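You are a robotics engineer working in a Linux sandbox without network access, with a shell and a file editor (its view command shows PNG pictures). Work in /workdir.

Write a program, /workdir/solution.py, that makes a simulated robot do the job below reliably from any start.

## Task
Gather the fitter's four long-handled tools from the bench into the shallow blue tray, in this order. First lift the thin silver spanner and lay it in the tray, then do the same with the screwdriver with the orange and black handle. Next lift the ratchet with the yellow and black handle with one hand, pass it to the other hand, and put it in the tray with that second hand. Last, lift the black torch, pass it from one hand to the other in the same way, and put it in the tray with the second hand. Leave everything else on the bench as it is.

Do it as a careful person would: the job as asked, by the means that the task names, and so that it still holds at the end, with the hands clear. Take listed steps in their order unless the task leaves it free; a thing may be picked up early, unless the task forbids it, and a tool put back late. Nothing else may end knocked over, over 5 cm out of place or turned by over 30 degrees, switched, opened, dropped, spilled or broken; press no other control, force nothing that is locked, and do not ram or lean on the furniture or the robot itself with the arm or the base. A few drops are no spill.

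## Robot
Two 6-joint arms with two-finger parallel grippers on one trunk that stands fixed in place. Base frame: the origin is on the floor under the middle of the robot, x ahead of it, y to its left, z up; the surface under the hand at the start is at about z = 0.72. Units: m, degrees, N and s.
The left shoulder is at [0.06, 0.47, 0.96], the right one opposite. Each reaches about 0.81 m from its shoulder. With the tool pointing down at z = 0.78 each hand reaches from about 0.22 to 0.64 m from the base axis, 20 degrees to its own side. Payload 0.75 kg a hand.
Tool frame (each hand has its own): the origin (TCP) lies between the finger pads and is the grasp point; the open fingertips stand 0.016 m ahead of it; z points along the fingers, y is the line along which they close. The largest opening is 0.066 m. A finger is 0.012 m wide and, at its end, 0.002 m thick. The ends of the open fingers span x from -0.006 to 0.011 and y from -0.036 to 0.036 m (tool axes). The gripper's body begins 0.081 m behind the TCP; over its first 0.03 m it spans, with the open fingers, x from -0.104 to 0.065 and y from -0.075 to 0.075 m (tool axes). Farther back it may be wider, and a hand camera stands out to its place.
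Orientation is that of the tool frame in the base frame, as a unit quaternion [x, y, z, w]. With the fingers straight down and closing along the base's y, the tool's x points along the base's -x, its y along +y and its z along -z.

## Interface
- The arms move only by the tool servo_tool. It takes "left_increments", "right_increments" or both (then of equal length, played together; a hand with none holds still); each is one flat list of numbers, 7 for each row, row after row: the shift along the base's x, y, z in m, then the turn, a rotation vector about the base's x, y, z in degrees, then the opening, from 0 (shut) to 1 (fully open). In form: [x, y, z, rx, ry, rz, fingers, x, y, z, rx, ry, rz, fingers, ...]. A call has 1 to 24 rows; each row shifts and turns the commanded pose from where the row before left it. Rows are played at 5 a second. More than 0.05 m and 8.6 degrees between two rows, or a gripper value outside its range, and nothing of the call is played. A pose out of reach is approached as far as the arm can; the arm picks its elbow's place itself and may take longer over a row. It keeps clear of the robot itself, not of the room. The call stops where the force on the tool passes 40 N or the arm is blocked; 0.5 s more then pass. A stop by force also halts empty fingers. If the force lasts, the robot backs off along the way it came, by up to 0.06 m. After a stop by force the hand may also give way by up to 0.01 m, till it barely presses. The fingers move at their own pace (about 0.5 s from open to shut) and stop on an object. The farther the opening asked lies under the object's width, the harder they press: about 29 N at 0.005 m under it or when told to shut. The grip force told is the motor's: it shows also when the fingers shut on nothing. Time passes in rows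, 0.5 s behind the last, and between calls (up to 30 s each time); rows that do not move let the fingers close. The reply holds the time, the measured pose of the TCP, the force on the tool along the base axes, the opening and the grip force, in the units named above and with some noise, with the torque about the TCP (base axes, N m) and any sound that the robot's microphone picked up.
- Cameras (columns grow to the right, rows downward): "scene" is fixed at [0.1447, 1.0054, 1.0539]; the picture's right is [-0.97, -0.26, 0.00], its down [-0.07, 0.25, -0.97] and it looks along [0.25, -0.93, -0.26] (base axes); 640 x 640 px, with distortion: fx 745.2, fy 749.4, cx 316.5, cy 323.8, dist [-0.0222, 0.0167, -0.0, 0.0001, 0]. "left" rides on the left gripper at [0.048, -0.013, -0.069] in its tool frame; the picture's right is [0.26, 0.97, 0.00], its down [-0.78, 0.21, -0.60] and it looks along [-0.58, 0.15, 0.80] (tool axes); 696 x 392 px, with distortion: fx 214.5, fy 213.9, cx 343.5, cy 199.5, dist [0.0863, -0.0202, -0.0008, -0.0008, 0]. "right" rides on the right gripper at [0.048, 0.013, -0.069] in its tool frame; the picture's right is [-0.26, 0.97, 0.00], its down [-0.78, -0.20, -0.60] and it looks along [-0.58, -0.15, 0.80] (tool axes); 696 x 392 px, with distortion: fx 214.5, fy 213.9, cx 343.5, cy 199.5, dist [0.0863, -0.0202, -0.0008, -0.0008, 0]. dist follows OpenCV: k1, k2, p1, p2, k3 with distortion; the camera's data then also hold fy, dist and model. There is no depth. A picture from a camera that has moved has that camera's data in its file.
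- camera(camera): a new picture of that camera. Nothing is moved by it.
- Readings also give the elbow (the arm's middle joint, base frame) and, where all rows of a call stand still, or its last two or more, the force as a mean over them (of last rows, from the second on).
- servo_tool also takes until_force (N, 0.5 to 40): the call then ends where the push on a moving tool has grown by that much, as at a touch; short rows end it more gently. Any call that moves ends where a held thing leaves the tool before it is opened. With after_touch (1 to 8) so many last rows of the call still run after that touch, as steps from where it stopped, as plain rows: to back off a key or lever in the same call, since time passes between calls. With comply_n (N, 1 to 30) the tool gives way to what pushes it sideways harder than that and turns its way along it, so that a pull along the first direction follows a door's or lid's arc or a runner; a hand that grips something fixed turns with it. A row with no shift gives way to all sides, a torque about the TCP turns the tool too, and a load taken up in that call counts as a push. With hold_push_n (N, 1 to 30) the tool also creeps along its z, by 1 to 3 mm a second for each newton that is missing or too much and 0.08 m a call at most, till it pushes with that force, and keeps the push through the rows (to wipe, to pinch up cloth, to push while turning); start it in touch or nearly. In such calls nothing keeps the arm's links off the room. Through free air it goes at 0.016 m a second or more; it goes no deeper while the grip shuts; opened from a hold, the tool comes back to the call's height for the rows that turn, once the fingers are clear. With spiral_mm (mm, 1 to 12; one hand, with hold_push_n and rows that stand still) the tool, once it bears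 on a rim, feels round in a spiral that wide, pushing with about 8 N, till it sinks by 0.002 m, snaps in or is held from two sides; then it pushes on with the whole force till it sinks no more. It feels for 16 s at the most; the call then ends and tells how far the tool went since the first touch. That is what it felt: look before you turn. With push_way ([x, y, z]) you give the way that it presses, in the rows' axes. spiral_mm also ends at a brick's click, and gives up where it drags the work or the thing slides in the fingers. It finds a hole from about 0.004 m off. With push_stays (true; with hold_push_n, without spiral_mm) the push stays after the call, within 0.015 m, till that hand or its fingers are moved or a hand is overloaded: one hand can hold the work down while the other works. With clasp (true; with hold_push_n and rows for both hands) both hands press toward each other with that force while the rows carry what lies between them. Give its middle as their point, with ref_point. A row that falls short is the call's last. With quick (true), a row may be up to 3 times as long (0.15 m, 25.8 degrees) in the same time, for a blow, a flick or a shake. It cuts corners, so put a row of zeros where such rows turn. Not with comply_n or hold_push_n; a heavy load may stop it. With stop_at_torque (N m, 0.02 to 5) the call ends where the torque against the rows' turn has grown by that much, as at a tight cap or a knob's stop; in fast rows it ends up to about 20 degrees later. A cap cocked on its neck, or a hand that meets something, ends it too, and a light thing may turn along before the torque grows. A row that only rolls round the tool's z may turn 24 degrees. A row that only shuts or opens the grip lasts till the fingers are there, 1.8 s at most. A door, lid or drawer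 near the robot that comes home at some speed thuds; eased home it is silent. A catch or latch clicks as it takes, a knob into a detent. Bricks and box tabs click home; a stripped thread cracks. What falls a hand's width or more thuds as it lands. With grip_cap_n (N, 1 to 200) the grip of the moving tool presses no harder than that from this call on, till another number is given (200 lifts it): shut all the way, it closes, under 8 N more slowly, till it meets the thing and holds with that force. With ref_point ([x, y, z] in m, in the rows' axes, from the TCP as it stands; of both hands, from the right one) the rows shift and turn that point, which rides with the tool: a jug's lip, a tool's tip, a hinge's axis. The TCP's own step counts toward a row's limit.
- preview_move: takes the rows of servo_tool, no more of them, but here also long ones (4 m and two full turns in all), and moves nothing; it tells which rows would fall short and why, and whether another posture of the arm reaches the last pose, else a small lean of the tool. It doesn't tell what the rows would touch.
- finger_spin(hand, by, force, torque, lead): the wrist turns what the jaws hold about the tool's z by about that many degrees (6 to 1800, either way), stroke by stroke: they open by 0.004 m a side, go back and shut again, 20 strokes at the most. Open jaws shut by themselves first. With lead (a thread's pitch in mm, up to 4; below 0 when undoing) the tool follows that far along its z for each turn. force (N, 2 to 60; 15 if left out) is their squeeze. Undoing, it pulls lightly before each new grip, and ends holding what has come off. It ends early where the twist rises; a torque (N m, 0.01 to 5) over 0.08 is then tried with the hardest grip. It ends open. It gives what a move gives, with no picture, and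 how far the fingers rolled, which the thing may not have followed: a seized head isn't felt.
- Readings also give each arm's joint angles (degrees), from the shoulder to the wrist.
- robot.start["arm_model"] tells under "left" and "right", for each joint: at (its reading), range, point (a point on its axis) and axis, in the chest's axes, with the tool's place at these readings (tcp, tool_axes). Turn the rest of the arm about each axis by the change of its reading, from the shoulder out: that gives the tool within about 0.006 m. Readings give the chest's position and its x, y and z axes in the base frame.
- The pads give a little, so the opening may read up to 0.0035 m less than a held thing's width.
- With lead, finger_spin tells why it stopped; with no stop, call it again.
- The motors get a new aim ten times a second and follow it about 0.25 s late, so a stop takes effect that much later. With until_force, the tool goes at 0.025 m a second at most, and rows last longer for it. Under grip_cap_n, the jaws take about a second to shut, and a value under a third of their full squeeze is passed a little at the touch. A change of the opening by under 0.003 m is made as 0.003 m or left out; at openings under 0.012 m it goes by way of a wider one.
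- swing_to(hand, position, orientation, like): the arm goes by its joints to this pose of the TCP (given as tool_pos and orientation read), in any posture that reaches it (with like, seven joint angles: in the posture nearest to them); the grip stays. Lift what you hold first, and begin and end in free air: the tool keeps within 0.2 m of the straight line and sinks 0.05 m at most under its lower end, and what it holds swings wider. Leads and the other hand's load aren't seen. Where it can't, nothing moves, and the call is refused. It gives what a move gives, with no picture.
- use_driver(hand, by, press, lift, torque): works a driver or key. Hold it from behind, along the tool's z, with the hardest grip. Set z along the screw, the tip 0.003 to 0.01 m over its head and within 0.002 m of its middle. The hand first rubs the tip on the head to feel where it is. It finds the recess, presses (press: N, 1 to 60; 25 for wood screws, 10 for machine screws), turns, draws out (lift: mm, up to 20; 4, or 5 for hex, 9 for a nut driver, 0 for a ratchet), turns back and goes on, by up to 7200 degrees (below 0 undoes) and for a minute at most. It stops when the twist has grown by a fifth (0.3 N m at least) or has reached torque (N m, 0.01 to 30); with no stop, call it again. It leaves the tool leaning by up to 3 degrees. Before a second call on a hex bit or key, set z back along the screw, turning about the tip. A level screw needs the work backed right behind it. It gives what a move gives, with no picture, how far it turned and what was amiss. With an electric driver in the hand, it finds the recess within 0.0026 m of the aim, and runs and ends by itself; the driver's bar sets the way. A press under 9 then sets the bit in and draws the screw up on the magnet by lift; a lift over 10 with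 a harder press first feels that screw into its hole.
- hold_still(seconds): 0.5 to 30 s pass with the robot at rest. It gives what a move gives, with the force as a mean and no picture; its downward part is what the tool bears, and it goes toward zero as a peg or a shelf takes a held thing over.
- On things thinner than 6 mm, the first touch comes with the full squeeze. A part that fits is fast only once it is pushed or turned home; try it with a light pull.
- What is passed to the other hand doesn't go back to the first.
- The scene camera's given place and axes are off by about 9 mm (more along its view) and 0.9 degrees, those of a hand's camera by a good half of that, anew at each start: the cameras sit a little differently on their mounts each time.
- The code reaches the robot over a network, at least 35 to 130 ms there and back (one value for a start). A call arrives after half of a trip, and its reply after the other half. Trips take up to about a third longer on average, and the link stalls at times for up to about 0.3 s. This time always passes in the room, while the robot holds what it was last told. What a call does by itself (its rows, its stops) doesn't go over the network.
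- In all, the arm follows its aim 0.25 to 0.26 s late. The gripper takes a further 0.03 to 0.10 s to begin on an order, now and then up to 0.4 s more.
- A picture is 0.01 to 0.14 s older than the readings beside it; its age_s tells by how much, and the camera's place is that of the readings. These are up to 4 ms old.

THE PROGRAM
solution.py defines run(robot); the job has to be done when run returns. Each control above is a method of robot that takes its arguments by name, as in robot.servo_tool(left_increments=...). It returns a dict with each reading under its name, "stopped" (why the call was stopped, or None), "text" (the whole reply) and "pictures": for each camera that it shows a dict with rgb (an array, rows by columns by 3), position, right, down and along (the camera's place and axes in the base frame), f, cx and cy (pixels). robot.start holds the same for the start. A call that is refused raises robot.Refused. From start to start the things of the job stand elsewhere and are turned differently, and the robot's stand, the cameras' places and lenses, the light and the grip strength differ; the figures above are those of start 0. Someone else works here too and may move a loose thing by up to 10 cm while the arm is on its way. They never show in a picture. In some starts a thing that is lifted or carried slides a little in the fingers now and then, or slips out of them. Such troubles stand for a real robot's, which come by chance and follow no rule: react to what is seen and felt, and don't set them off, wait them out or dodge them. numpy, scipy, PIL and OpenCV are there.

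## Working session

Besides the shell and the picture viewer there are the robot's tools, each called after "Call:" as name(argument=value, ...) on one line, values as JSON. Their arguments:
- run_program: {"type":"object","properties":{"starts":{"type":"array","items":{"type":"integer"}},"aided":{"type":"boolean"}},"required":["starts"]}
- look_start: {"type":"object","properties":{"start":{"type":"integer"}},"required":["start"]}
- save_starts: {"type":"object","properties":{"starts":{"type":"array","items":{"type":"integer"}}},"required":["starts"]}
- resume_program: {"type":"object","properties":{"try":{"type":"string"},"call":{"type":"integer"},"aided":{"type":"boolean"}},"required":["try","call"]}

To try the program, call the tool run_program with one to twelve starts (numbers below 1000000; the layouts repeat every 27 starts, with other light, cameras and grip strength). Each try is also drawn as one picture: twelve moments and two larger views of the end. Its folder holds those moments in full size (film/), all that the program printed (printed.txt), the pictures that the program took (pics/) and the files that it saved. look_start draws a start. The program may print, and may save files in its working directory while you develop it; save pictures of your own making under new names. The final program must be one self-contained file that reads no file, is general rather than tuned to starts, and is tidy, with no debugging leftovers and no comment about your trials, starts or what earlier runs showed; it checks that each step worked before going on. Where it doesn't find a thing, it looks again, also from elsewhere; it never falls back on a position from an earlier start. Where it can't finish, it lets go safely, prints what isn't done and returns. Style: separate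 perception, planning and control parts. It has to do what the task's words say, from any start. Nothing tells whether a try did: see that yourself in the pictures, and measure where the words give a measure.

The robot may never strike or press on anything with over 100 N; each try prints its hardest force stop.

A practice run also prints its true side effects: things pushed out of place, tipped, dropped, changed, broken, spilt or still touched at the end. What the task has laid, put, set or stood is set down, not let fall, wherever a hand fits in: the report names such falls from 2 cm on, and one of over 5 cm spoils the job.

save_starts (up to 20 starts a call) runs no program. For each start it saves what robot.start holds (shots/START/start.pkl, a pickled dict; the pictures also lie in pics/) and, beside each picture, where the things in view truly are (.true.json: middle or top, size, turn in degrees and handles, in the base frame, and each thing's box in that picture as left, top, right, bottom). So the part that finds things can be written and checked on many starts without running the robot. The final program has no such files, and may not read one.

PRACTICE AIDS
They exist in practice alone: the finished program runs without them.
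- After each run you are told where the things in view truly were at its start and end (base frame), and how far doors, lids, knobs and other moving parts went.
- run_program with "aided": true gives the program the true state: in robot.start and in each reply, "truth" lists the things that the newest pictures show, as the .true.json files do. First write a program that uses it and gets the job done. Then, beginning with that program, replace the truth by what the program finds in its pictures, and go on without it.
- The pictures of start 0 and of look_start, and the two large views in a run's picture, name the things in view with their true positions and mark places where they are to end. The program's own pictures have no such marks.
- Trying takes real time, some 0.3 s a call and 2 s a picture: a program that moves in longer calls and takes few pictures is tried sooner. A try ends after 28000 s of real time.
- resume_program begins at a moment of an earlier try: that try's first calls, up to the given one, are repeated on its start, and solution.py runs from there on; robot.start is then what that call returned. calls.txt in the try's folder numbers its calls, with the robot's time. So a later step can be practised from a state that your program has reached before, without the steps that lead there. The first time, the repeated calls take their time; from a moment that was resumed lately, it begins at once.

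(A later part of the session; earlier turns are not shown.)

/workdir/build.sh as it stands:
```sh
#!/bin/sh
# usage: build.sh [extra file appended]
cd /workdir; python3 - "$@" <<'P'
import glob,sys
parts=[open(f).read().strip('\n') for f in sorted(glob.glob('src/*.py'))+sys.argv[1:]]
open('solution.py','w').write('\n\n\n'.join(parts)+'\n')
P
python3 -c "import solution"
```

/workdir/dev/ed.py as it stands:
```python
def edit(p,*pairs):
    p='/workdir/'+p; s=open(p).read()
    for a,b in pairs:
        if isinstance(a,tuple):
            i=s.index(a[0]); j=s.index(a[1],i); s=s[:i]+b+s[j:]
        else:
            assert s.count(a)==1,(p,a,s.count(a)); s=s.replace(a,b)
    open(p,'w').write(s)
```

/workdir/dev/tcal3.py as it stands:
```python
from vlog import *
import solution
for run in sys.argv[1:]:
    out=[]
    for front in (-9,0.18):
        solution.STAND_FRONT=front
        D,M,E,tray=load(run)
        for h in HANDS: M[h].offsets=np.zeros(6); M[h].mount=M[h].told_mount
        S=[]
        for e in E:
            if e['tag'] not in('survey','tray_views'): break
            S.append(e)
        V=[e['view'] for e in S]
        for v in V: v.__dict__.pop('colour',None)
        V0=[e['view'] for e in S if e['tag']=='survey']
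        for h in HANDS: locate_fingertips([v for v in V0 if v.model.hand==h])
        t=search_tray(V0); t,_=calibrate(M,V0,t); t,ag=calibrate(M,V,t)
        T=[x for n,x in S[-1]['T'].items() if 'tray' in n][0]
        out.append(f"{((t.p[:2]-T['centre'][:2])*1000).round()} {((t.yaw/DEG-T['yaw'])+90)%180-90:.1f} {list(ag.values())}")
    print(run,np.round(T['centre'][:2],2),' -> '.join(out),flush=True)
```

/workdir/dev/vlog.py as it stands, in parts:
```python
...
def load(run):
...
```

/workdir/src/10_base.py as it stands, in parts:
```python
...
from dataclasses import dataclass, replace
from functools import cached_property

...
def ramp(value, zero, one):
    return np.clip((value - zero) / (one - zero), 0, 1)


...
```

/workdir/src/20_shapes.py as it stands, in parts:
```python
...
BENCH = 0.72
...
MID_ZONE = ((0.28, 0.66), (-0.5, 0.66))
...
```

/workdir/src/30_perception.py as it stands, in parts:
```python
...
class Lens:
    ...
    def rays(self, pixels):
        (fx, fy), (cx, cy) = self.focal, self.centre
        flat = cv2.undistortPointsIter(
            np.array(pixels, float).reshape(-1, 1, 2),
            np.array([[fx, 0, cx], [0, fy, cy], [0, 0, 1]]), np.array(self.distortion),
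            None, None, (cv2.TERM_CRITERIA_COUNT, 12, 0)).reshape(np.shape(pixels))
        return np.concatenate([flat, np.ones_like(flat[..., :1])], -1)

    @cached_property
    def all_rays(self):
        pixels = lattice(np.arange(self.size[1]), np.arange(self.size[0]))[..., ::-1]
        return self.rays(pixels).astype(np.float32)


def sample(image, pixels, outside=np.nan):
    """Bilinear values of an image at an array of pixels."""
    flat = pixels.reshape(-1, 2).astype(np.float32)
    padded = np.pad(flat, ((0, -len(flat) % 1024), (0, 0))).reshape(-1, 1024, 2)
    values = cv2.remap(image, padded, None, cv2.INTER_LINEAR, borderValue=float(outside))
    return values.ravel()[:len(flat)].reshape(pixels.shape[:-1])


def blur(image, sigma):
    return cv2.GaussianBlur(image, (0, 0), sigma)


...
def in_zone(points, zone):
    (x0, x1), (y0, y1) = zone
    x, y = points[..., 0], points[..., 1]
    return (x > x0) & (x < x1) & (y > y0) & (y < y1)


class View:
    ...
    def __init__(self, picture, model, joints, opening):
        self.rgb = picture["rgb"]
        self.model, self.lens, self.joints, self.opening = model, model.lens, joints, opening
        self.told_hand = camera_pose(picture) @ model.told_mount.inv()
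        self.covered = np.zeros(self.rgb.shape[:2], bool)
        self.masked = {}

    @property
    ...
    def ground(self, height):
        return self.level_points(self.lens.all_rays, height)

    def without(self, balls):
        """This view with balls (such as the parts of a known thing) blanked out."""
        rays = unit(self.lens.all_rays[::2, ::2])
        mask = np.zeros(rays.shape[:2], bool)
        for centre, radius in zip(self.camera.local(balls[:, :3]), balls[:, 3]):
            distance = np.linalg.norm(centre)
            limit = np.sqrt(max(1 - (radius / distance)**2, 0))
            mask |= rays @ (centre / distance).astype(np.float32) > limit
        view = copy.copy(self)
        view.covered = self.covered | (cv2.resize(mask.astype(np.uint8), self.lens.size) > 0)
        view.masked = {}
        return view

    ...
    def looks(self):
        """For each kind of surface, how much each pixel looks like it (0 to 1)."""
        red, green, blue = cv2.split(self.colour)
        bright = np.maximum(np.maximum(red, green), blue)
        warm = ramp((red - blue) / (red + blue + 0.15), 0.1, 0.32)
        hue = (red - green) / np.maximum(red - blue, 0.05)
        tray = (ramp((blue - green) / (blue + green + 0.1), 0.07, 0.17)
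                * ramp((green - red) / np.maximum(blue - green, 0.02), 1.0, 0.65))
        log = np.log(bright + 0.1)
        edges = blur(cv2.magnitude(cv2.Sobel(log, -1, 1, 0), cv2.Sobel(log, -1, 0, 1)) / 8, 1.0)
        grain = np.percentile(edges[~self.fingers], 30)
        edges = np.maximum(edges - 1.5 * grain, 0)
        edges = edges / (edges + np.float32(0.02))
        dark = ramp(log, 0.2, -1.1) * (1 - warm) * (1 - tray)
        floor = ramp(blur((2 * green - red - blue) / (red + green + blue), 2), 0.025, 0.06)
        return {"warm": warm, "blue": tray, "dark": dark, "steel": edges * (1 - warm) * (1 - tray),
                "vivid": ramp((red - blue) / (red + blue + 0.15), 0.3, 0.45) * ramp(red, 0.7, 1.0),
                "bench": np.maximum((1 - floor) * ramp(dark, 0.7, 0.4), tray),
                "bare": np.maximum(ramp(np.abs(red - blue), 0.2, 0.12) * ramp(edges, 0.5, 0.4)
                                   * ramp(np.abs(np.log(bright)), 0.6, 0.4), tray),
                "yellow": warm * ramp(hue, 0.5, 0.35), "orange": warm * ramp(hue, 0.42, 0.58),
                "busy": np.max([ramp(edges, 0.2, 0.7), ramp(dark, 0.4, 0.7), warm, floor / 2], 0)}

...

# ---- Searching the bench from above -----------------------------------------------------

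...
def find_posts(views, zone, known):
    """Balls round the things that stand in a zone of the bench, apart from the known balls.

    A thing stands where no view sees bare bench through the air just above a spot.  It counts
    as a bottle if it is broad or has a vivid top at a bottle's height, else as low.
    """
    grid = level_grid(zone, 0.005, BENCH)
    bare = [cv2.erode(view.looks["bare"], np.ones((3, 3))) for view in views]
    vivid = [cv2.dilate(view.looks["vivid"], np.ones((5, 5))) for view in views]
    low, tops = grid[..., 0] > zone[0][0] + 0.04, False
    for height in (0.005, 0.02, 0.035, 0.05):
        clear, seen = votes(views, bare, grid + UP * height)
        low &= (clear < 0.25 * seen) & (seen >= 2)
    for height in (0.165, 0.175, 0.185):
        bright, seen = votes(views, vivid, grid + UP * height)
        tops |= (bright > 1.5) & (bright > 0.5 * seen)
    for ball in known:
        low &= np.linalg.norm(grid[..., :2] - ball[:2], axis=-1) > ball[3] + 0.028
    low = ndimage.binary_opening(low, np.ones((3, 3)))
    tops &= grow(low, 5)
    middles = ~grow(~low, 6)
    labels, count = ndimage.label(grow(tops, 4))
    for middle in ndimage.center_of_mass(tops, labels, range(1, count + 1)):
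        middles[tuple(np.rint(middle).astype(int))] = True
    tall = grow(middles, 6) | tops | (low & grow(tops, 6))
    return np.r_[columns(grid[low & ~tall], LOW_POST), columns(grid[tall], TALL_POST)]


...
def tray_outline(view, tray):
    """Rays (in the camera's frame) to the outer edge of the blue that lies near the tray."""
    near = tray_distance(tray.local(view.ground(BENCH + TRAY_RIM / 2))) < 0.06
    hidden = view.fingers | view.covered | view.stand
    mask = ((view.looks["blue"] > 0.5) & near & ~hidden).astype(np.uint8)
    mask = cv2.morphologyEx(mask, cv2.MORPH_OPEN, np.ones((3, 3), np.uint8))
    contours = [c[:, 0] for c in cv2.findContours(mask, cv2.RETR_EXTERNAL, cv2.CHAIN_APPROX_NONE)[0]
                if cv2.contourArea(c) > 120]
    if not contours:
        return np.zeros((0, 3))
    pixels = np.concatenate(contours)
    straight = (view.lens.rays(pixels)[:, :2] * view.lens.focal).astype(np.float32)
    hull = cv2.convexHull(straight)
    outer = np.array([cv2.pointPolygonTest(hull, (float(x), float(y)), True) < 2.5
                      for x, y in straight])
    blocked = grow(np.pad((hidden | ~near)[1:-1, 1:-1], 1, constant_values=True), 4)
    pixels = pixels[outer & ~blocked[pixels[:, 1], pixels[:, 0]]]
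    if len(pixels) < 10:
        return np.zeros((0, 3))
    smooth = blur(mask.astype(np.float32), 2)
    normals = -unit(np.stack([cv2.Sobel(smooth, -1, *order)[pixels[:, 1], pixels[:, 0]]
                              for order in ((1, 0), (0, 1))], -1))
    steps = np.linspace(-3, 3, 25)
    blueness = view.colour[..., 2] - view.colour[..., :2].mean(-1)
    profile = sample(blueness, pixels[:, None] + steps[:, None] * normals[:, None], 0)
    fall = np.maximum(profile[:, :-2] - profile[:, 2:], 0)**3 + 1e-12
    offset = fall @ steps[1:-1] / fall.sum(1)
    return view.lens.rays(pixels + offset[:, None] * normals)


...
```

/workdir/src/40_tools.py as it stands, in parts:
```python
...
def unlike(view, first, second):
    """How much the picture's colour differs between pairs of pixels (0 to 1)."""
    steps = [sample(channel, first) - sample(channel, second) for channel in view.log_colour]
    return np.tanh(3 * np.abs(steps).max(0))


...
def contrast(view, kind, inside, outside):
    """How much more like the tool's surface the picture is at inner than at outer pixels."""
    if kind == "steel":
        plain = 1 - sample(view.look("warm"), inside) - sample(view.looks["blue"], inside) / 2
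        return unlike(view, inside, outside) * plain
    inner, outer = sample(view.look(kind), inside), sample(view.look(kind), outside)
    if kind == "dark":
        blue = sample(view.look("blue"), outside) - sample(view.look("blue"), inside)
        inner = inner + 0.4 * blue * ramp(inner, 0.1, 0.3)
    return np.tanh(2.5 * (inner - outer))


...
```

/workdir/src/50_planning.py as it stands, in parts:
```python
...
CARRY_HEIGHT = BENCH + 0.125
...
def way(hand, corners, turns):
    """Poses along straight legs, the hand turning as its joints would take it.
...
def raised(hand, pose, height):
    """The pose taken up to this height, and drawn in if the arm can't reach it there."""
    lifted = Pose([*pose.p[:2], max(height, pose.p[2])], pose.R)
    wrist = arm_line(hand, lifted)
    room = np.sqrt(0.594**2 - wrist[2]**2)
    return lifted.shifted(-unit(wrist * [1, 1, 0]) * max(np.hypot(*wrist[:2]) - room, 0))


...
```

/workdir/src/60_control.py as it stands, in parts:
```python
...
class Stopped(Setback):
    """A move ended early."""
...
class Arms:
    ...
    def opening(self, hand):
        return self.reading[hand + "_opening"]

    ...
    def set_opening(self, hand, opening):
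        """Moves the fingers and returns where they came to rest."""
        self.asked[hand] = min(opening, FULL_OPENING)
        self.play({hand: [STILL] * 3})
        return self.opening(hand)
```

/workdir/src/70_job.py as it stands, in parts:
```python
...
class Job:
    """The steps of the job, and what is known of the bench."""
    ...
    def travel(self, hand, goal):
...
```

View /workdir/runs/018_start105/film.png

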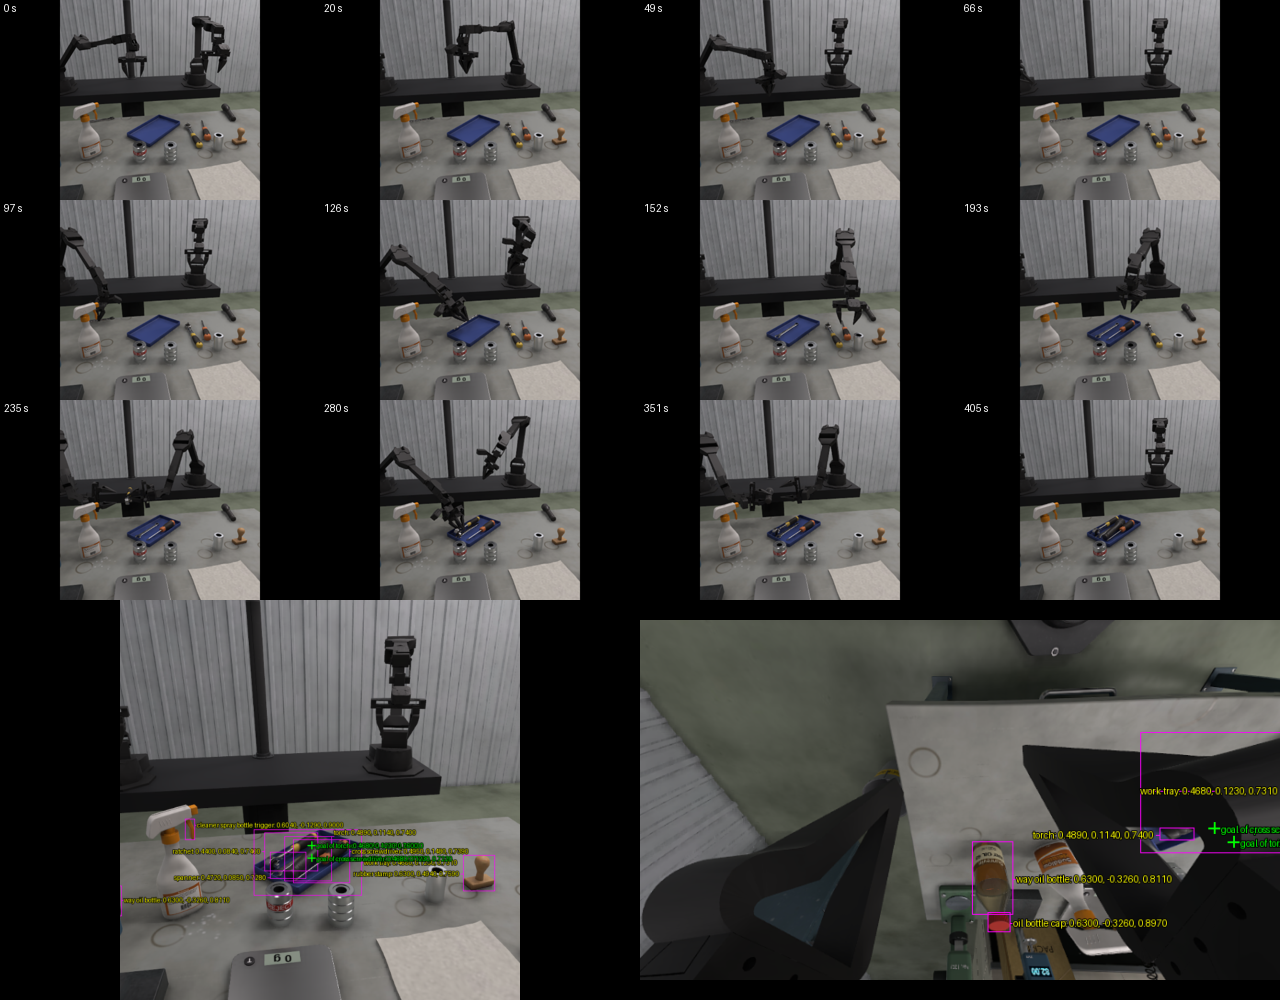

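```bash
cd /workdir && for s in 42 52; do echo == $s; cat runs/018_start$s/printed.txt; ls runs/018_start$s/pics | wc -l;  ls -la --time-style=full-iso runs/018_start$s/pics | tail -4; done; ls -la --time-style=full-iso runs/018_start49 runs/018_start47 runs/018_start62 runs/018_start105| grep -E 'log|film.png|solution'; free -m; df -h /workdir | tail -1; du -sh runs
```

```text
== 42
56
-rw-r--r-- 1 agent agent    280 1970-01-01 00:00:00.000000000 +0000 062_left.json
-rw-r--r-- 1 agent agent 342982 1970-01-01 00:00:00.000000000 +0000 062_left.png
-rw-r--r-- 1 agent agent    282 1970-01-01 00:00:00.000000000 +0000 065_left.json
-rw-r--r-- 1 agent agent 349506 1970-01-01 00:00:00.000000000 +0000 065_left.png
== 52
50
-rw-r--r-- 1 agent agent    279 1970-01-01 00:00:00.000000000 +0000 053_right.json
-rw-r--r-- 1 agent agent 399333 1970-01-01 00:00:00.000000000 +0000 053_right.png
-rw-r--r-- 1 agent agent    279 1970-01-01 00:00:00.000000000 +0000 056_right.json
-rw-r--r-- 1 agent agent 399735 1970-01-01 00:00:00.000000000 +0000 056_right.png
-rw-r--r--  1 agent agent   987283 1970-01-01 00:00:00.000000000 +0000 film.png
-rw-r--r--  1 agent agent 21464299 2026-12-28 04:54:57.112508182 +0000 log.pkl
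-rw-r--r--  1 agent agent    98650 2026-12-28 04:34:56.749963076 +0000 solution.py
-rw-r--r--  1 agent agent  1070381 1970-01-01 00:00:00.000000000 +0000 film.png
-rw-r--r--  1 agent agent 21660358 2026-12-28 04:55:20.220509027 +0000 log.pkl
-rw-r--r--  1 agent agent    98650 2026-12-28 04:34:56.597396746 +0000 solution.py
-rw-r--r--  1 agent agent  1047788 1970-01-01 00:00:00.000000000 +0000 film.png
-rw-r--r--  1 agent agent 20148841 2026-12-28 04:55:05.796508499 +0000 log.pkl
-rw-r--r--  1 agent agent    98650 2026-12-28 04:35:16.215706696 +0000 solution.py
-rw-r--r--  1 agent agent  1083376 1970-01-01 00:00:00.000000000 +0000 film.png
-rw-r--r--  1 agent agent 19502958 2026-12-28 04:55:29.680509372 +0000 log.pkl
-rw-r--r--  1 agent agent    98650 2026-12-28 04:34:56.505470131 +0000 solution.py
               total        used        free      shared  buff/cache   available
Mem:            3984         361        3458          13         386        3623
Swap:              0           0           0
/dev/vda        252G  3.8G   78G   5% /
2.2G	runs
```

```bash
cd /workdir && ls runs/018_start42/pics | grep png | tr '\n' ' '; echo; ls runs/018_start52/pics | grep png | tr '\n' ' '; python3 - <<'P'
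import cv2,numpy as np
f=['runs/018_start42/pics/062_left.png','runs/018_start42/pics/065_left.png','runs/018_start52/pics/053_right.png','runs/018_start52/pics/056_right.png']
i=[cv2.imread(x) for x in f]
cv2.imwrite('dev/a.png',np.vstack([np.hstack(i[:2]),np.hstack(i[2:])]))
P
```

```text
000_left.png 000_right.png 000_scene.png 002_left.png 003_right.png 005_left.png 006_right.png 009_left.png 010_right.png 012_left.png 013_right.png 015_left.png 016_right.png 019_left.png 020_right.png 024_left.png 027_left.png 031_left.png 035_left.png 038_left.png 042_right.png 044_right.png 048_right.png 052_right.png 055_right.png 059_left.png 062_left.png 065_left.png 
000_left.png 000_right.png 000_scene.png 002_left.png 003_right.png 005_left.png 006_right.png 009_left.png 010_right.png 012_left.png 013_right.png 015_left.png 016_right.png 019_left.png 020_right.png 024_left.png 026_left.png 030_left.png 034_left.png 036_left.png 040_right.png 043_right.png 049_right.png 053_right.png 056_right.png 
```

View /workdir/dev/a.png

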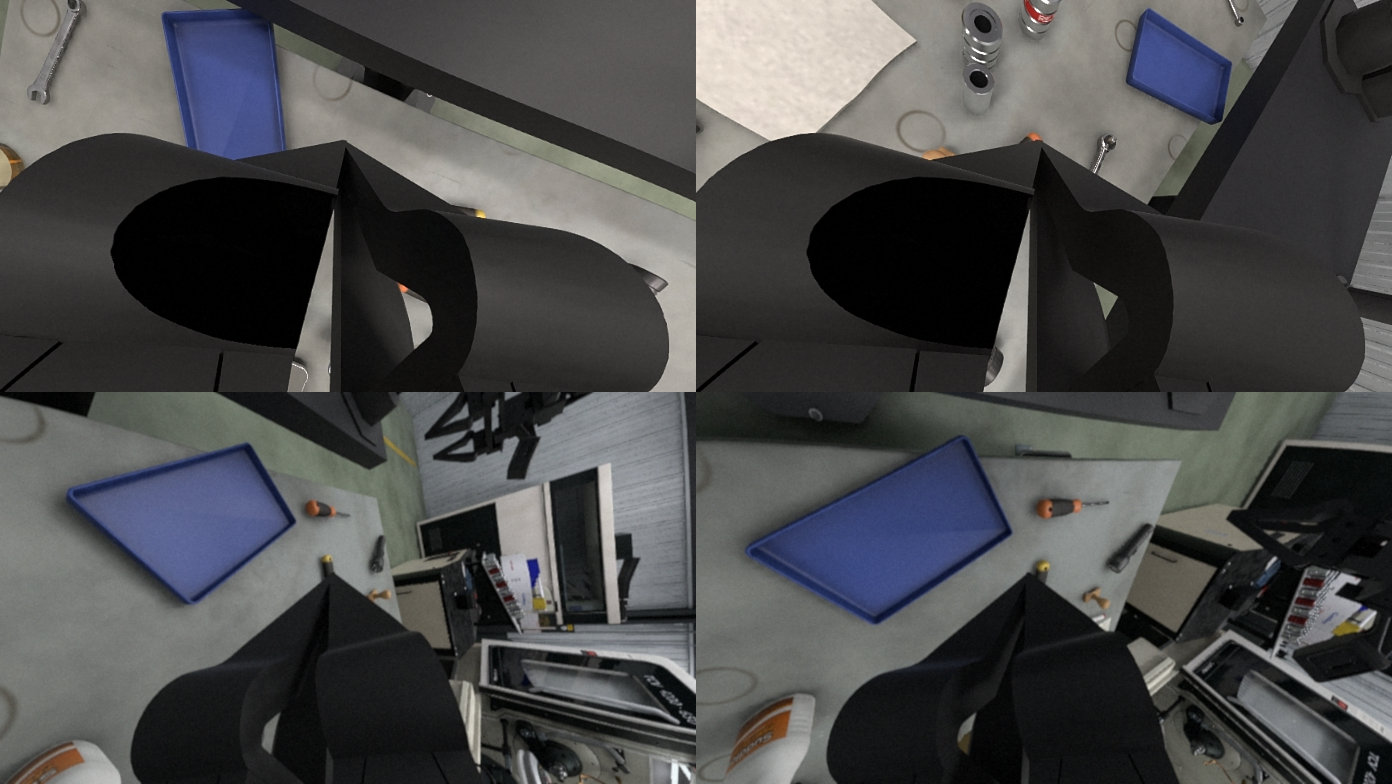

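```bash
cd /workdir/dev && grep -n "looks\b\|log_colour\|\.colour\|masked" ../src/*.py | cut -c1-140; python3 - <<'P'
from ed import edit
edit('src/10_base.py',('from functools import cached_property','from functools import cached_property, lru_cache'))
edit('src/30_perception.py',
('''        self.covered = np.zeros(self.rgb.shape[:2], bool)
        self.masked = {}
''','''        self.covered = np.zeros(self.rgb.shape[:2], bool)
'''),
('''        view.masked = {}
''',''),
(('''    @cached_property
    def colour(self):''','''    @cached_property
    def looks(self):'''),'''    @cached_property
    def white(self):
        """The grey bench's colour in this picture, or in the last one that showed enough of it."""
        smooth = blur(self.rgb.astype(np.float32), 0.8)
        pixels = smooth[in_zone(self.ground(BENCH), MID_ZONE) & ~self.fingers]
        pixels = pixels[np.ptp(pixels, axis=1) < 0.25 * pixels.max(1)]
        if len(pixels) > 4000:
            lit = pixels[:, 1] >= 0.55 * np.percentile(pixels[:, 1], 85)
            self.model.white = np.median(pixels[lit], axis=0)
        return self.model.white

    def colour(self):
        """The picture scaled so that the bench is about (1, 1, 1)."""
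        return blur(self.rgb.astype(np.float32), 0.8) / self.white + 0.02

'''),
('cv2.split(self.colour)\n','cv2.split(self.colour())\n'),
(('''        return {"warm": warm,''','''# ---- Searching the bench from above'''),'''        looks = {
            "warm": warm, "blue": tray, "dark": dark, "steel": edges * (1 - warm) * (1 - tray),
            "yellow": warm * ramp(hue, 0.5, 0.35), "orange": warm * ramp(hue, 0.42, 0.58),
            "vivid": ramp((red - blue) / (red + blue + 0.15), 0.3, 0.45) * ramp(red, 0.7, 1.0),
            "bench": np.maximum((1 - floor) * ramp(dark, 0.7, 0.4), tray),
            "bare": np.maximum(ramp(np.abs(red - blue), 0.2, 0.12) * ramp(edges, 0.5, 0.4)
                               * ramp(np.abs(np.log(bright)), 0.6, 0.4), tray),
            "busy": np.max([ramp(edges, 0.2, 0.7), ramp(dark, 0.4, 0.7), warm, floor / 2], 0)}
        return {kind: np.rint(255 * values).astype(np.uint8) for kind, values in looks.items()}

    def unmasked(self, kind):
        return self.looks[kind] / np.float32(255)

    @lru_cache(maxsize=32)
    def look(self, kind):
        """One of the looks, with NaN where the fingers or a known thing are in the way."""
        return np.where(self.fingers | self.covered, np.float32("nan"), self.unmasked(kind))

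    @lru_cache(maxsize=4)
    def log_colour(self):
        return cv2.split(np.log(self.colour() + 0.1))


'''),
('''        """For each kind of surface, how much each pixel looks like it (0 to 1)."""''','''        """For each kind of surface, how much each pixel looks like it (0 to 255)."""'''),
('cv2.erode(view.looks["bare"], ','cv2.erode(view.unmasked("bare"), '),
('cv2.dilate(view.looks["vivid"], ','cv2.dilate(view.unmasked("vivid"), '),
('''((view.looks["blue"] > 0.5) & near''','''((view.unmasked("blue") > 0.5) & near'''),
('''    blueness = view.colour[..., 2] - view.colour[..., :2].mean(-1)
''','''    blueness = view.colour() @ np.float32([-0.5, -0.5, 1])
'''))
edit('src/40_tools.py',('view.log_colour]','view.log_colour()]'),('view.looks["blue"]','view.look("blue")'))
P
sed -i 's/e\[.view.\]\.colour$/e["view"].white/' vlog.py; sed -i "s/pop('colour'/pop('white'/" tcal3.py; cd .. && ./build.sh && cd dev && python3 tmem.py 018_start49
```

```text
../src/30_perception.py:102:        self.masked = {}
../src/30_perception.py:134:        view.masked = {}
../src/30_perception.py:167:    def looks(self):
../src/30_perception.py:168:        """For each kind of surface, how much each pixel looks like it (0 to 1)."""
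../src/30_perception.py:169:        red, green, blue = cv2.split(self.colour)
../src/30_perception.py:191:    def log_colour(self):
../src/30_perception.py:192:        return cv2.split(np.log(self.colour + 0.1))
../src/30_perception.py:195:        """One of the looks, with NaN where the fingers or a held tool are in the way."""
../src/30_perception.py:196:        if kind not in self.masked:
../src/30_perception.py:197:            self.masked[kind] = np.where(self.fingers | self.covered, np.float32("nan"),
../src/30_perception.py:198:                                         self.looks[kind])
../src/30_perception.py:199:        return self.masked[kind]
../src/30_perception.py:277:    bare = [cv2.erode(view.looks["bare"], np.ones((3, 3))) for view in views]
../src/30_perception.py:278:    vivid = [cv2.dilate(view.looks["vivid"], np.ones((5, 5))) for view in views]
../src/30_perception.py:318:    mask = ((view.looks["blue"] > 0.5) & near & ~hidden).astype(np.uint8)
../src/30_perception.py:337:    blueness = view.colour[..., 2] - view.colour[..., :2].mean(-1)
../src/40_tools.py:25:    steps = [sample(channel, first) - sample(channel, second) for channel in view.log_colour]
../src/40_tools.py:38:        plain = 1 - sample(view.look("warm"), inside) - sample(view.looks["blue"], inside) / 2
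../src/50_planning.py:161:    The hand looks past the blocking balls, stays at least nearest to its own side of the
../src/70_job.py:174:        """A free hand looks where the tray is now, keeping clear of the other one."""
../src/70_job.py:292:        """The taking hand looks how the tool really sits in the giving one."""
import 91 MB peak 90 0.5s
load 161 MB peak 180 0.9s
calibrate 263 MB peak 275 3.6s
bench 265 MB peak 275 3.6s
tools 314 MB peak 314 9.7s
posts 352 MB peak 352 10.1s
{'screwdriver': (array([0.251, 0.239, 0.732]), np.float64(78.7)), 'ratchet': (array([0.432, 0.153, 0.732]), np.float64(88.9)), 'torch': (array([0.289, 0.462, 0.739]), np.float64(129.3)), 'spanner': (array([ 0.312, -0.41 ,  0.724]), np.float64(-27.6))} 810
plan 374 MB peak 377 10.6s
```

```bash
cd /workdir && ./build.sh dev/spy.py
```

```text
(no output)
```

Call:
run_program(starts=[42,52,54,57,58,64], aided=true)

```text
start 42: the program ran to its end; ended at 407 s after 206 calls; force stops 0; side effects: none; picture: runs/019_start42/film.png
truly, at the start (base frame, m): spanner middle [0.324, -0.478, 0.724], turned -14.0 degrees; work tray top [0.3, -0.207, 0.722], turned 25.0 degrees; cross screwdriver middle [0.458, 0.246, 0.735], turned 86.0 degrees; ratchet middle [0.324, 0.128, 0.736], turned -77.0 degrees; work tray middle [0.3, -0.207, 0.731], turned 25.0 degrees; torch middle [0.363, 0.454, 0.742], turned 170.0 degrees; cleaner spray bottle trigger middle [0.504, -0.334, 0.9], turned to -0.0 degrees (shut 0.0, open 20.0); cleaner spray bottle middle [0.52, -0.361, 0.832], turned -60.0 degrees; oil bottle cap middle [0.53, -0.531, 0.897], turned -90.0 degrees; metal sleeve middle [0.56, 0.169, 0.755], turned -90.0 degrees; grooved bush middle [0.6, 0.11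, 0.756], turned -90.0 degrees; gauge plunger middle [0.775, -0.25, 0.901], slid to -0.0 (shut 0.0, open 0.014); rubber stamp middle [0.53, 0.289, 0.759], turned -80.0 degrees; red-taped reject bush middle [0.58, -0.01, 0.756], turned -90.0 degrees; way oil bottle middle [0.53, -0.531, 0.811], turned -90.0 degrees; press ram middle [0.75, -0.45, 0.896], slid to 0.0 (shut 0.0, open 0.019)
truly, at the end (base frame, m): spanner middle [0.311, -0.18, 0.728], turned -155.0 degrees; work tray top [0.3, -0.209, 0.722], turned 25.0 degrees; cross screwdriver middle [0.287, -0.221, 0.732], turned 25.0 degrees; ratchet middle [0.273, -0.17, 0.737], turned -153.0 degrees; work tray middle [0.3, -0.209, 0.731], turned 25.0 degrees; torch middle [0.344, -0.239, 0.739], turned 26.0 degrees; cleaner spray bottle trigger middle [0.504, -0.334, 0.9], turned to -0.0 degrees (shut 0.0, open 20.0); oil bottle cap middle [0.53, -0.531, 0.897], turned -90.0 degrees; cleaner spray bottle middle [0.52, -0.361, 0.832], turned -60.0 degrees; way oil bottle middle [0.53, -0.531, 0.811], turned -90.0 degrees; rubber stamp middle [0.53, 0.289, 0.759], turned -80.0 degrees; metal sleeve middle [0.56, 0.169, 0.755], turned -90.0 degrees
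truly, parts that move: cleaner spray bottle trigger turns from 0 (shut) to 20 (open) degrees: -0 at the start, -0 to -0 on the way, -0 at the end; gauge plunger slides from 0 (shut) to 14 (open) mm: -0 at the start, -0 to -0 on the way, -0 at the end; press ram slides from 0 (shut) to 19 (open) mm: 0 at the start, 0 to 0 on the way, 0 at the end; parts scale tare button slides from 0 (shut) to 2 (open) mm: -0 at the start, -0 to -0 on the way, -0 at the end; press lever turns from 0 (shut) to 58 (open) degrees: -0 at the start, -0 to -0 on the way, -0 at the end; right bench drawer slides from 0 (shut) to 340 (open) mm: 0 at the start, 0 to 0 on the way, 0 at the end
All four lie in the tray.

start 52: the program ran to its end; ended at 350 s after 183 calls; force stops 0; side effects: none; picture: runs/019_start52/film.png
truly, at the start (base frame, m): spanner middle [0.405, -0.268, 0.724], turned -25.0 degrees; work tray top [0.33, 0.085, 0.722], turned 116.0 degrees; cross screwdriver middle [0.307, 0.391, 0.735], turned 89.0 degrees; ratchet middle [0.517, 0.304, 0.736], turned -5.0 degrees; work tray middle [0.33, 0.085, 0.731], turned 116.0 degrees; torch middle [0.443, 0.628, 0.742], turned -50.0 degrees; cleaner spray bottle trigger middle [0.554, -0.11, 0.9], turned to -0.0 degrees (shut 0.0, open 20.0); rubber stamp middle [0.58, 0.514, 0.759], turned -80.0 degrees; metal sleeve middle [0.61, 0.394, 0.755], turned -90.0 degrees; cleaner spray bottle middle [0.57, -0.137, 0.832], turned -60.0 degrees; marker pen middle [0.705, 0.55, 0.729], turned -96.0 degrees; oil bottle cap middle [0.58, -0.306, 0.897], turned -90.0 degrees
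truly, at the end (base frame, m): spanner middle [0.328, 0.062, 0.728], turned -63.0 degrees; work tray top [0.332, 0.085, 0.722], turned 116.0 degrees; cross screwdriver middle [0.349, 0.102, 0.739], turned -65.0 degrees; ratchet middle [0.391, 0.094, 0.737], turned -65.0 degrees; work tray middle [0.332, 0.085, 0.731], turned 116.0 degrees; torch middle [0.305, 0.045, 0.74], turned 115.0 degrees; oil bottle cap middle [0.58, -0.306, 0.897], turned -90.0 degrees; way oil bottle middle [0.58, -0.306, 0.811], turned -90.0 degrees; rubber stamp middle [0.58, 0.514, 0.759], turned -80.0 degrees; metal sleeve middle [0.61, 0.394, 0.755], turned -90.0 degrees; cleaner spray bottle trigger middle [0.554, -0.11, 0.9], turned to -0.0 degrees (shut 0.0, open 20.0); cleaner spray bottle middle [0.57, -0.137, 0.832], turned -60.0 degrees
truly, parts that move: cleaner spray bottle trigger turns from 0 (shut) to 20 (open) degrees: -0 at the start, -0 to -0 on the way, -0 at the end; gauge plunger slides from 0 (shut) to 14 (open) mm: -0 at the start, -0 to -0 on the way, -0 at the end; press ram slides from 0 (shut) to 19 (open) mm: 0 at the start, 0 to 0 on the way, 0 at the end; press lever turns from 0 (shut) to 58 (open) degrees: -0 at the start, -0 to -0 on the way, -0 at the end; left bench drawer slides from 0 (shut) to 340 (open) mm: 0 at the start, 0 to 0 on the way, 0 at the end; right bench drawer slides from 0 (shut) to 340 (open) mm: 0 at the start, 0 to 0 on the way, 0 at the end; parts scale tare button slides from 0 (shut) to 2 (open) mm: -0 at the start, -0 to -0 on the way, -0 at the end
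All four lie in the tray.

start 54: the program ran to its end; ended at 363 s after 190 calls; force stops 0; side effects: none; picture: runs/019_start54/film.png
truly, at the start (base frame, m): spanner middle [0.32, -0.409, 0.724], turned 111.0 degrees; work tray top [0.369, -0.113, 0.722], turned 51.0 degrees; cross screwdriver middle [0.466, 0.277, 0.735], turned -156.0 degrees; ratchet middle [0.49, 0.113, 0.736], turned -14.0 degrees; work tray middle [0.369, -0.113, 0.731], turned 51.0 degrees; torch middle [0.464, 0.488, 0.742], turned 80.0 degrees; cleaner spray bottle trigger middle [0.596, -0.283, 0.9], turned to -0.0 degrees (shut 0.0, open 20.0); red-taped reject bush middle [0.63, -0.01, 0.756], turned -90.0 degrees; cleaner spray bottle middle [0.612, -0.31, 0.832], turned -60.0 degrees; right bench drawer middle [0.395, -0.207, 0.594], slid to 0.0 (shut 0.0, open 0.34); grooved bush middle [0.65, 0.11, 0.756], turned -90.0 degrees; metal sleeve middle [0.652, 0.22, 0.755], turned -90.0 degrees; rubber stamp middle [0.622, 0.34, 0.759], turned -80.0 degrees; parts scale tare button middle [0.754, -0.065, 0.739], slid to -0.0 (shut 0.0, open 0.002); oil bottle cap middle [0.622, -0.48, 0.897], turned -90.0 degrees; gauge plunger middle [0.825, -0.25, 0.901], slid to -0.0 (shut 0.0, open 0.014)
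truly, at the end (base frame, m): spanner middle [0.366, -0.079, 0.728], turned -127.0 degrees; work tray top [0.37, -0.113, 0.722], turned 51.0 degrees; cross screwdriver middle [0.369, -0.116, 0.732], turned -131.0 degrees; ratchet middle [0.32, -0.089, 0.736], turned -130.0 degrees; work tray middle [0.37, -0.113, 0.731], turned 51.0 degrees; torch middle [0.389, -0.159, 0.739], turned -129.0 degrees; cleaner spray bottle trigger middle [0.596, -0.283, 0.9], turned to -0.0 degrees (shut 0.0, open 20.0); oil bottle cap middle [0.622, -0.48, 0.897], turned -90.0 degrees; cleaner spray bottle middle [0.612, -0.31, 0.832], turned -60.0 degrees; way oil bottle middle [0.622, -0.48, 0.811], turned -90.0 degrees; left bench drawer middle [0.395, 0.387, 0.594], slid to 0.0 (shut 0.0, open 0.34); rubber stamp middle [0.622, 0.34, 0.759], turned -80.0 degrees
truly, parts that move: cleaner spray bottle trigger turns from 0 (shut) to 20 (open) degrees: -0 at the start, -0 to -0 on the way, -0 at the end; right bench drawer slides from 0 (shut) to 340 (open) mm: 0 at the start, 0 to 0 on the way, 0 at the end; parts scale tare button slides from 0 (shut) to 2 (open) mm: -0 at the start, -0 to -0 on the way, -0 at the end; gauge plunger slides from 0 (shut) to 14 (open) mm: -0 at the start, -0 to -0 on the way, -0 at the end; press ram slides from 0 (shut) to 19 (open) mm: 0 at the start, 0 to 0 on the way, 0 at the end; press lever turns from 0 (shut) to 58 (open) degrees: -0 at the start, -0 to -0 on the way, -0 at the end; left bench drawer slides from 0 (shut) to 340 (open) mm: 0 at the start, 0 to 0 on the way, 0 at the end
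All four lie in the tray.

start 57: the program ran to its end; ended at 384 s after 194 calls; force stops 0; side effects: none; picture: runs/019_start57/film.png
truly, at the start (base frame, m): spanner middle [0.254, -0.433, 0.724], turned 89.0 degrees; work tray top [0.347, -0.151, 0.722], turned 3.0 degrees; cross screwdriver middle [0.419, 0.339, 0.735], turned 99.0 degrees; ratchet middle [0.34, 0.033, 0.736], turned -51.0 degrees; work tray middle [0.347, -0.151, 0.731], turned 3.0 degrees; torch middle [0.262, 0.436, 0.742], turned -62.0 degrees; cleaner spray bottle trigger middle [0.463, -0.283, 0.9], turned to -0.0 degrees (shut 0.0, open 20.0); cleaner spray bottle middle [0.479, -0.31, 0.832], turned -60.0 degrees; metal sleeve middle [0.519, 0.22, 0.755], turned -90.0 degrees; rubber stamp middle [0.489, 0.34, 0.759], turned -80.0 degrees; grooved bush middle [0.6, 0.11, 0.756], turned -90.0 degrees; red-taped reject bush middle [0.58, -0.01, 0.756], turned -90.0 degrees; oil bottle cap middle [0.489, -0.48, 0.897], turned -90.0 degrees; way oil bottle middle [0.489, -0.48, 0.811], turned -90.0 degrees; gauge plunger middle [0.775, -0.25, 0.901], slid to -0.0 (shut 0.0, open 0.014); parts scale tare button middle [0.704, -0.065, 0.739], slid to -0.0 (shut 0.0, open 0.002)
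truly, at the end (base frame, m): spanner middle [0.322, -0.125, 0.728], turned -178.0 degrees; work tray top [0.35, -0.153, 0.722], turned 3.0 degrees; cross screwdriver middle [0.36, -0.191, 0.732], turned -175.0 degrees; ratchet middle [0.367, -0.102, 0.737], turned -1.0 degrees; work tray middle [0.35, -0.153, 0.731], turned 3.0 degrees; torch middle [0.317, -0.154, 0.74], turned 180.0 degrees; cleaner spray bottle trigger middle [0.463, -0.283, 0.9], turned to -0.0 degrees (shut 0.0, open 20.0); oil bottle cap middle [0.489, -0.48, 0.897], turned -90.0 degrees; cleaner spray bottle middle [0.479, -0.31, 0.832], turned -60.0 degrees; way oil bottle middle [0.489, -0.48, 0.811], turned -90.0 degrees; rubber stamp middle [0.489, 0.34, 0.759], turned -80.0 degrees; metal sleeve middle [0.519, 0.22, 0.755], turned -90.0 degrees
truly, parts that move: cleaner spray bottle trigger turns from 0 (shut) to 20 (open) degrees: -0 at the start, -0 to -0 on the way, -0 at the end; gauge plunger slides from 0 (shut) to 14 (open) mm: -0 at the start, -0 to -0 on the way, -0 at the end; parts scale tare button slides from 0 (shut) to 2 (open) mm: -0 at the start, -0 to -0 on the way, -0 at the end; press ram slides from 0 (shut) to 19 (open) mm: 0 at the start, 0 to 0 on the way, 0 at the end; press lever turns from 0 (shut) to 58 (open) degrees: -0 at the start, -0 to -0 on the way, -0 at the end
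All four lie in the tray.

start 58: the program ran to its end; ended at 384 s after 200 calls; force stops 0; side effects: none; picture: runs/019_start58/film.png
truly, at the start (base frame, m): spanner middle [0.38, -0.471, 0.724], turned 148.0 degrees; work tray top [0.365, -0.263, 0.722], turned 13.0 degrees; cross screwdriver middle [0.327, 0.187, 0.735], turned 92.0 degrees; ratchet middle [0.348, -0.037, 0.736], turned 34.0 degrees; work tray middle [0.365, -0.263, 0.731], turned 13.0 degrees; torch middle [0.355, 0.398, 0.742], turned -145.0 degrees; cleaner spray bottle trigger middle [0.554, -0.385, 0.9], turned to -0.0 degrees (shut 0.0, open 20.0); cleaner spray bottle middle [0.57, -0.412, 0.832], turned -60.0 degrees; oil bottle cap middle [0.58, -0.581, 0.897], turned -90.0 degrees; metal sleeve middle [0.61, 0.119, 0.755], turned -90.0 degrees; rubber stamp middle [0.58, 0.239, 0.759], turned -80.0 degrees; grooved bush middle [0.65, 0.06, 0.756], turned -90.0 degrees; red-taped reject bush middle [0.63, -0.06, 0.756], turned -90.0 degrees; way oil bottle middle [0.58, -0.581, 0.811], turned -90.0 degrees; right bench drawer middle [0.395, -0.257, 0.594], slid to 0.0 (shut 0.0, open 0.34)
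truly, at the end (base frame, m): spanner middle [0.38, -0.23, 0.728], turned -163.0 degrees; work tray top [0.368, -0.262, 0.722], turned 13.0 degrees; cross screwdriver middle [0.362, -0.26, 0.732], turned -166.0 degrees; ratchet middle [0.338, -0.212, 0.736], turned -168.0 degrees; work tray middle [0.368, -0.262, 0.731], turned 13.0 degrees; torch middle [0.346, -0.3, 0.739], turned -168.0 degrees; cleaner spray bottle trigger middle [0.554, -0.385, 0.9], turned to -0.0 degrees (shut 0.0, open 20.0); cleaner spray bottle middle [0.57, -0.412, 0.832], turned -60.0 degrees; oil bottle cap middle [0.58, -0.581, 0.897], turned -90.0 degrees; way oil bottle middle [0.58, -0.581, 0.811], turned -90.0 degrees; left bench drawer middle [0.395, 0.337, 0.594], slid to 0.0 (shut 0.0, open 0.34); rubber stamp middle [0.58, 0.239, 0.759], turned -80.0 degrees; right bench drawer middle [0.395, -0.257, 0.594], slid to 0.0 (shut 0.0, open 0.34)
truly, parts that move: cleaner spray bottle trigger turns from 0 (shut) to 20 (open) degrees: -0 at the start, -0 to -0 on the way, -0 at the end; right bench drawer slides from 0 (shut) to 340 (open) mm: 0 at the start, 0 to 0 on the way, 0 at the end; gauge plunger slides from 0 (shut) to 14 (open) mm: -0 at the start, -0 to -0 on the way, -0 at the end; press ram slides from 0 (shut) to 19 (open) mm: 0 at the start, 0 to 0 on the way, 0 at the end; press lever turns from 0 (shut) to 58 (open) degrees: -0 at the start, -0 to -0 on the way, -0 at the end; left bench drawer slides from 0 (shut) to 340 (open) mm: 0 at the start, 0 to 0 on the way, 0 at the end; parts scale tare button slides from 0 (shut) to 2 (open) mm: -0 at the start, -0 to -0 on the way, -0 at the end
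The screwdriver: it has been moved.
All four lie in the tray.

start 64: the program ran to its end; ended at 433 s after 211 calls; force stops 0; side effects: none; picture: runs/019_start64/film.png
truly, at the start (base frame, m): spanner middle [0.355, -0.425, 0.724], turned 116.0 degrees; work tray top [0.332, -0.17, 0.722], turned -106.0 degrees; cross screwdriver middle [0.297, 0.296, 0.735], turned -84.0 degrees; ratchet middle [0.414, 0.174, 0.736], turned -97.0 degrees; work tray middle [0.332, -0.17, 0.731], turned -106.0 degrees; torch middle [0.375, 0.482, 0.742], turned -143.0 degrees; cleaner spray bottle trigger middle [0.504, -0.248, 0.9], turned to -0.0 degrees (shut 0.0, open 20.0); cleaner spray bottle middle [0.52, -0.275, 0.832], turned -60.0 degrees; oil bottle cap middle [0.53, -0.445, 0.897], turned -90.0 degrees; red-taped reject bush middle [0.58, -0.01, 0.756], turned -90.0 degrees; way oil bottle middle [0.53, -0.445, 0.811], turned -90.0 degrees; metal sleeve middle [0.56, 0.255, 0.755], turned -90.0 degrees; grooved bush middle [0.6, 0.11, 0.756], turned -90.0 degrees; gauge plunger middle [0.775, -0.25, 0.901], slid to -0.0 (shut 0.0, open 0.014); parts scale tare button middle [0.704, -0.065, 0.739], slid to -0.0 (shut 0.0, open 0.002); rubber stamp middle [0.53, 0.375, 0.759], turned -80.0 degrees
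truly, at the end (base frame, m): spanner middle [0.318, -0.143, 0.728], turned -105.0 degrees; work tray top [0.329, -0.169, 0.722], turned -106.0 degrees; cross screwdriver middle [0.343, -0.163, 0.732], turned -107.0 degrees; ratchet middle [0.28, -0.16, 0.736], turned 74.0 degrees; work tray middle [0.329, -0.169, 0.731], turned -106.0 degrees; torch middle [0.361, -0.215, 0.739], turned -106.0 degrees; oil bottle cap middle [0.53, -0.445, 0.897], turned -90.0 degrees; cleaner spray bottle trigger middle [0.504, -0.248, 0.9], turned to -0.0 degrees (shut 0.0, open 20.0); way oil bottle middle [0.53, -0.445, 0.811], turned -90.0 degrees; cleaner spray bottle middle [0.52, -0.275, 0.832], turned -60.0 degrees; rubber stamp middle [0.53, 0.375, 0.759], turned -80.0 degrees; metal sleeve middle [0.56, 0.255, 0.755], turned -90.0 degrees
truly, parts that move: cleaner spray bottle trigger turns from 0 (shut) to 20 (open) degrees: -0 at the start, -0 to -0 on the way, -0 at the end; gauge plunger slides from 0 (shut) to 14 (open) mm: -0 at the start, -0 to -0 on the way, -0 at the end; parts scale tare button slides from 0 (shut) to 2 (open) mm: -0 at the start, -0 to -0 on the way, -0 at the end; press ram slides from 0 (shut) to 19 (open) mm: 0 at the start, 0 to 0 on the way, 0 at the end; press lever turns from 0 (shut) to 58 (open) degrees: -0 at the start, -0 to -0 on the way, -0 at the end
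All four lie in the tray.
```

```bash
cd /workdir/dev && cat > tmoved.py <<'P'
import pickle,glob,numpy as np
for f in sorted(glob.glob('/workdir/runs/01[3-9]*/log.pkl')+glob.glob('/workdir/runs/02*/log.pkl')):
    D=pickle.load(open(f,'rb')); first={}; far={}
    for tr in [D['start'].get('truth')]+[e.get('truth') for e in D['log']]:
        for t in tr or []:
            if 'centre' not in t: continue
            c=np.array(t['centre']); first.setdefault(t['name'],c); far[t['name']]=max(far.get(t['name'],0),np.linalg.norm(c-first[t['name']]))
    print(f.split('/')[3],{n:round(float(d),3) for n,d in far.items() if d>.005 and n not in('spanner','cross screwdriver','ratchet','torch')},[n[1][5:70] for n in D['notes'] if n[1].startswith('>>>>') and 'All four' not in n[1]])
P
python3 tmoved.py | cut -c1-330
```

```text
013_start14 {'work tray': 0.011} []
013_start18 {} []
013_start24 {} ['The spanner: the fingers met something on the way down.', 'The spanner: the fingers met something on the way down.', 'The spanner: the fingers met something on the way down.', 'The spanner: the fingers met something on the way down.', 'The spanner: the fingers met something on the way down.', 'The spanner: the f
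013_start26 {'work tray': 0.005} ['The ratchet: it has been moved.']
013_start3 {} ['The spanner: the arm fell short.', 'The spanner: a move was stopped (stopped in row 4 (right hand): t', 'The ratchet: it has been moved.']
013_start7 {} ["The torch: it isn't where it was expected."]
014_start28 {} []
014_start29 {} ['The torch: a move was stopped (stopped in row 6 (left hand): the ', 'The torch: it met something on the way down.', "The torch: it isn't where it was expected.", "The torch: it isn't where it was expected.", 'The torch: the arm fell short.', 'The torch: the arm fell short.', 'The torch: it has been moved.', 'The
014_start31 {} []
014_start32 {} ['The ratchet: there is no room on it for the second hand.']
014_start33 {'work tray': 0.011, 'cleaner spray bottle trigger': 0.005, 'cleaner spray bottle': 0.007, 'oil bottle cap': 0.243, 'way oil bottle': 0.129} []
014_start35 {'work tray': 0.005} ['The spanner: it has been moved.']
014_start51 {'work tray': 0.057} ["The spanner: it doesn't lie wholly in the tray.", "The torch: it isn't where it was expected.", "The torch: the fingers didn't get hold of it.", 'The torch: it has been moved.', 'The torch: it has been moved.', 'The torch: it has been moved.', 'The torch: it has been moved.', 'The torch: it has
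015_start37 {} ['The spanner: it has been moved.']
015_start38 {} []
015_start56 {} ['The torch: it has been moved.']
015_start59 {} []
015_start60 {} ["The torch: it isn't where it was expected.", "Stopped: the torch wasn't found.", 'Not in the tray: torch.']
015_start78 {} []
016_start12 {} ['The spanner: a move was stopped (stopped in row 6 (right hand): t', 'The torch: a move was stopped (stopped in row 24 (right hand): th']
016_start13 {} ['The ratchet: it has been moved.']
016_start15 {} []
016_start16 {} []
016_start17 {} []
016_start9 {} []
017_start19 {} ['The screwdriver: it has been moved.']
017_start20 {} []
017_start21 {} []
017_start22 {} ["The spanner: the tray doesn't stay put.", 'The screwdriver: the fingers met something on the way down.', 'The screwdriver: the fingers met something on the way down.', 'The screwdriver: stopped in row 8 (left hand): the held thing lef']
017_start23 {} []
017_start25 {} ['The ratchet: it has been moved.']
018_start105 {} ['The torch: it has been moved.']
018_start47 {} ['The screwdriver: it has been moved.']
018_start49 {} []
018_start62 {} []
019_start42 {'work tray': 0.005} []
019_start52 {} []
019_start54 {} []
019_start57 {'work tray': 0.005} []
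019_start58 {} ['The screwdriver: it has been moved.']
019_start64 {} []
```

```bash
cd /workdir/dev && cat > inject.py <<'P'
import os
def _ticket():
    for k in range(100):
        try: os.close(os.open(f'/tmp/ticket{k}',os.O_CREAT|os.O_EXCL)); return k
        except FileExistsError: pass
FAULTS=[('ratchet','examine_offer'),('torch','examine_offer'),('ratchet','watch_tray'),('torch','carry'),('spanner','carry'),('screwdriver','carry'),
        ('torch','rise'),('ratchet','carry'),('torch','watch_tray'),('screwdriver','watch_tray'),('ratchet','rise'),('spanner','watch_tray')]
FAULT=[]
def _maybe(s,where):
    if not FAULT: FAULT.extend([FAULTS[_ticket()%len(FAULTS)],True]); print('fault',FAULT[0])
    if FAULT[1] and s.load and FAULT[0]==(s.load.tool.name,where):
        FAULT[1]=False; h=s.load.hand; s.arms.set_opening(h,s.arms.opening(h)+.008); s.arms.set_opening(h,0); raise Stopped('injected drop')
def _inj(name,where,before):
    fn=getattr(Job,name)
    def _w(s,*a,**k):
        if before: _maybe(s,where)
        r=fn(s,*a,**k)
        if not before: _maybe(s,where)
        return r
    setattr(Job,name,_w)
_inj('examine_offer','examine_offer',False); _inj('watch_tray','watch_tray',False); _inj('rise','rise',False)
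_hover=Job.hover
def _h(s,stance):
    s.travel(s.load.hand,raised(s.load.hand,stance.pose,CARRY_HEIGHT)); _maybe(s,'carry'); _hover(s,stance)
Job.hover=_h
P
rm -f /tmp/ticket*; cd .. && ./build.sh dev/spy.py dev/inject.py; python3 -m pyflakes --version
```

```text
python3.13: No module named pyflakes
```

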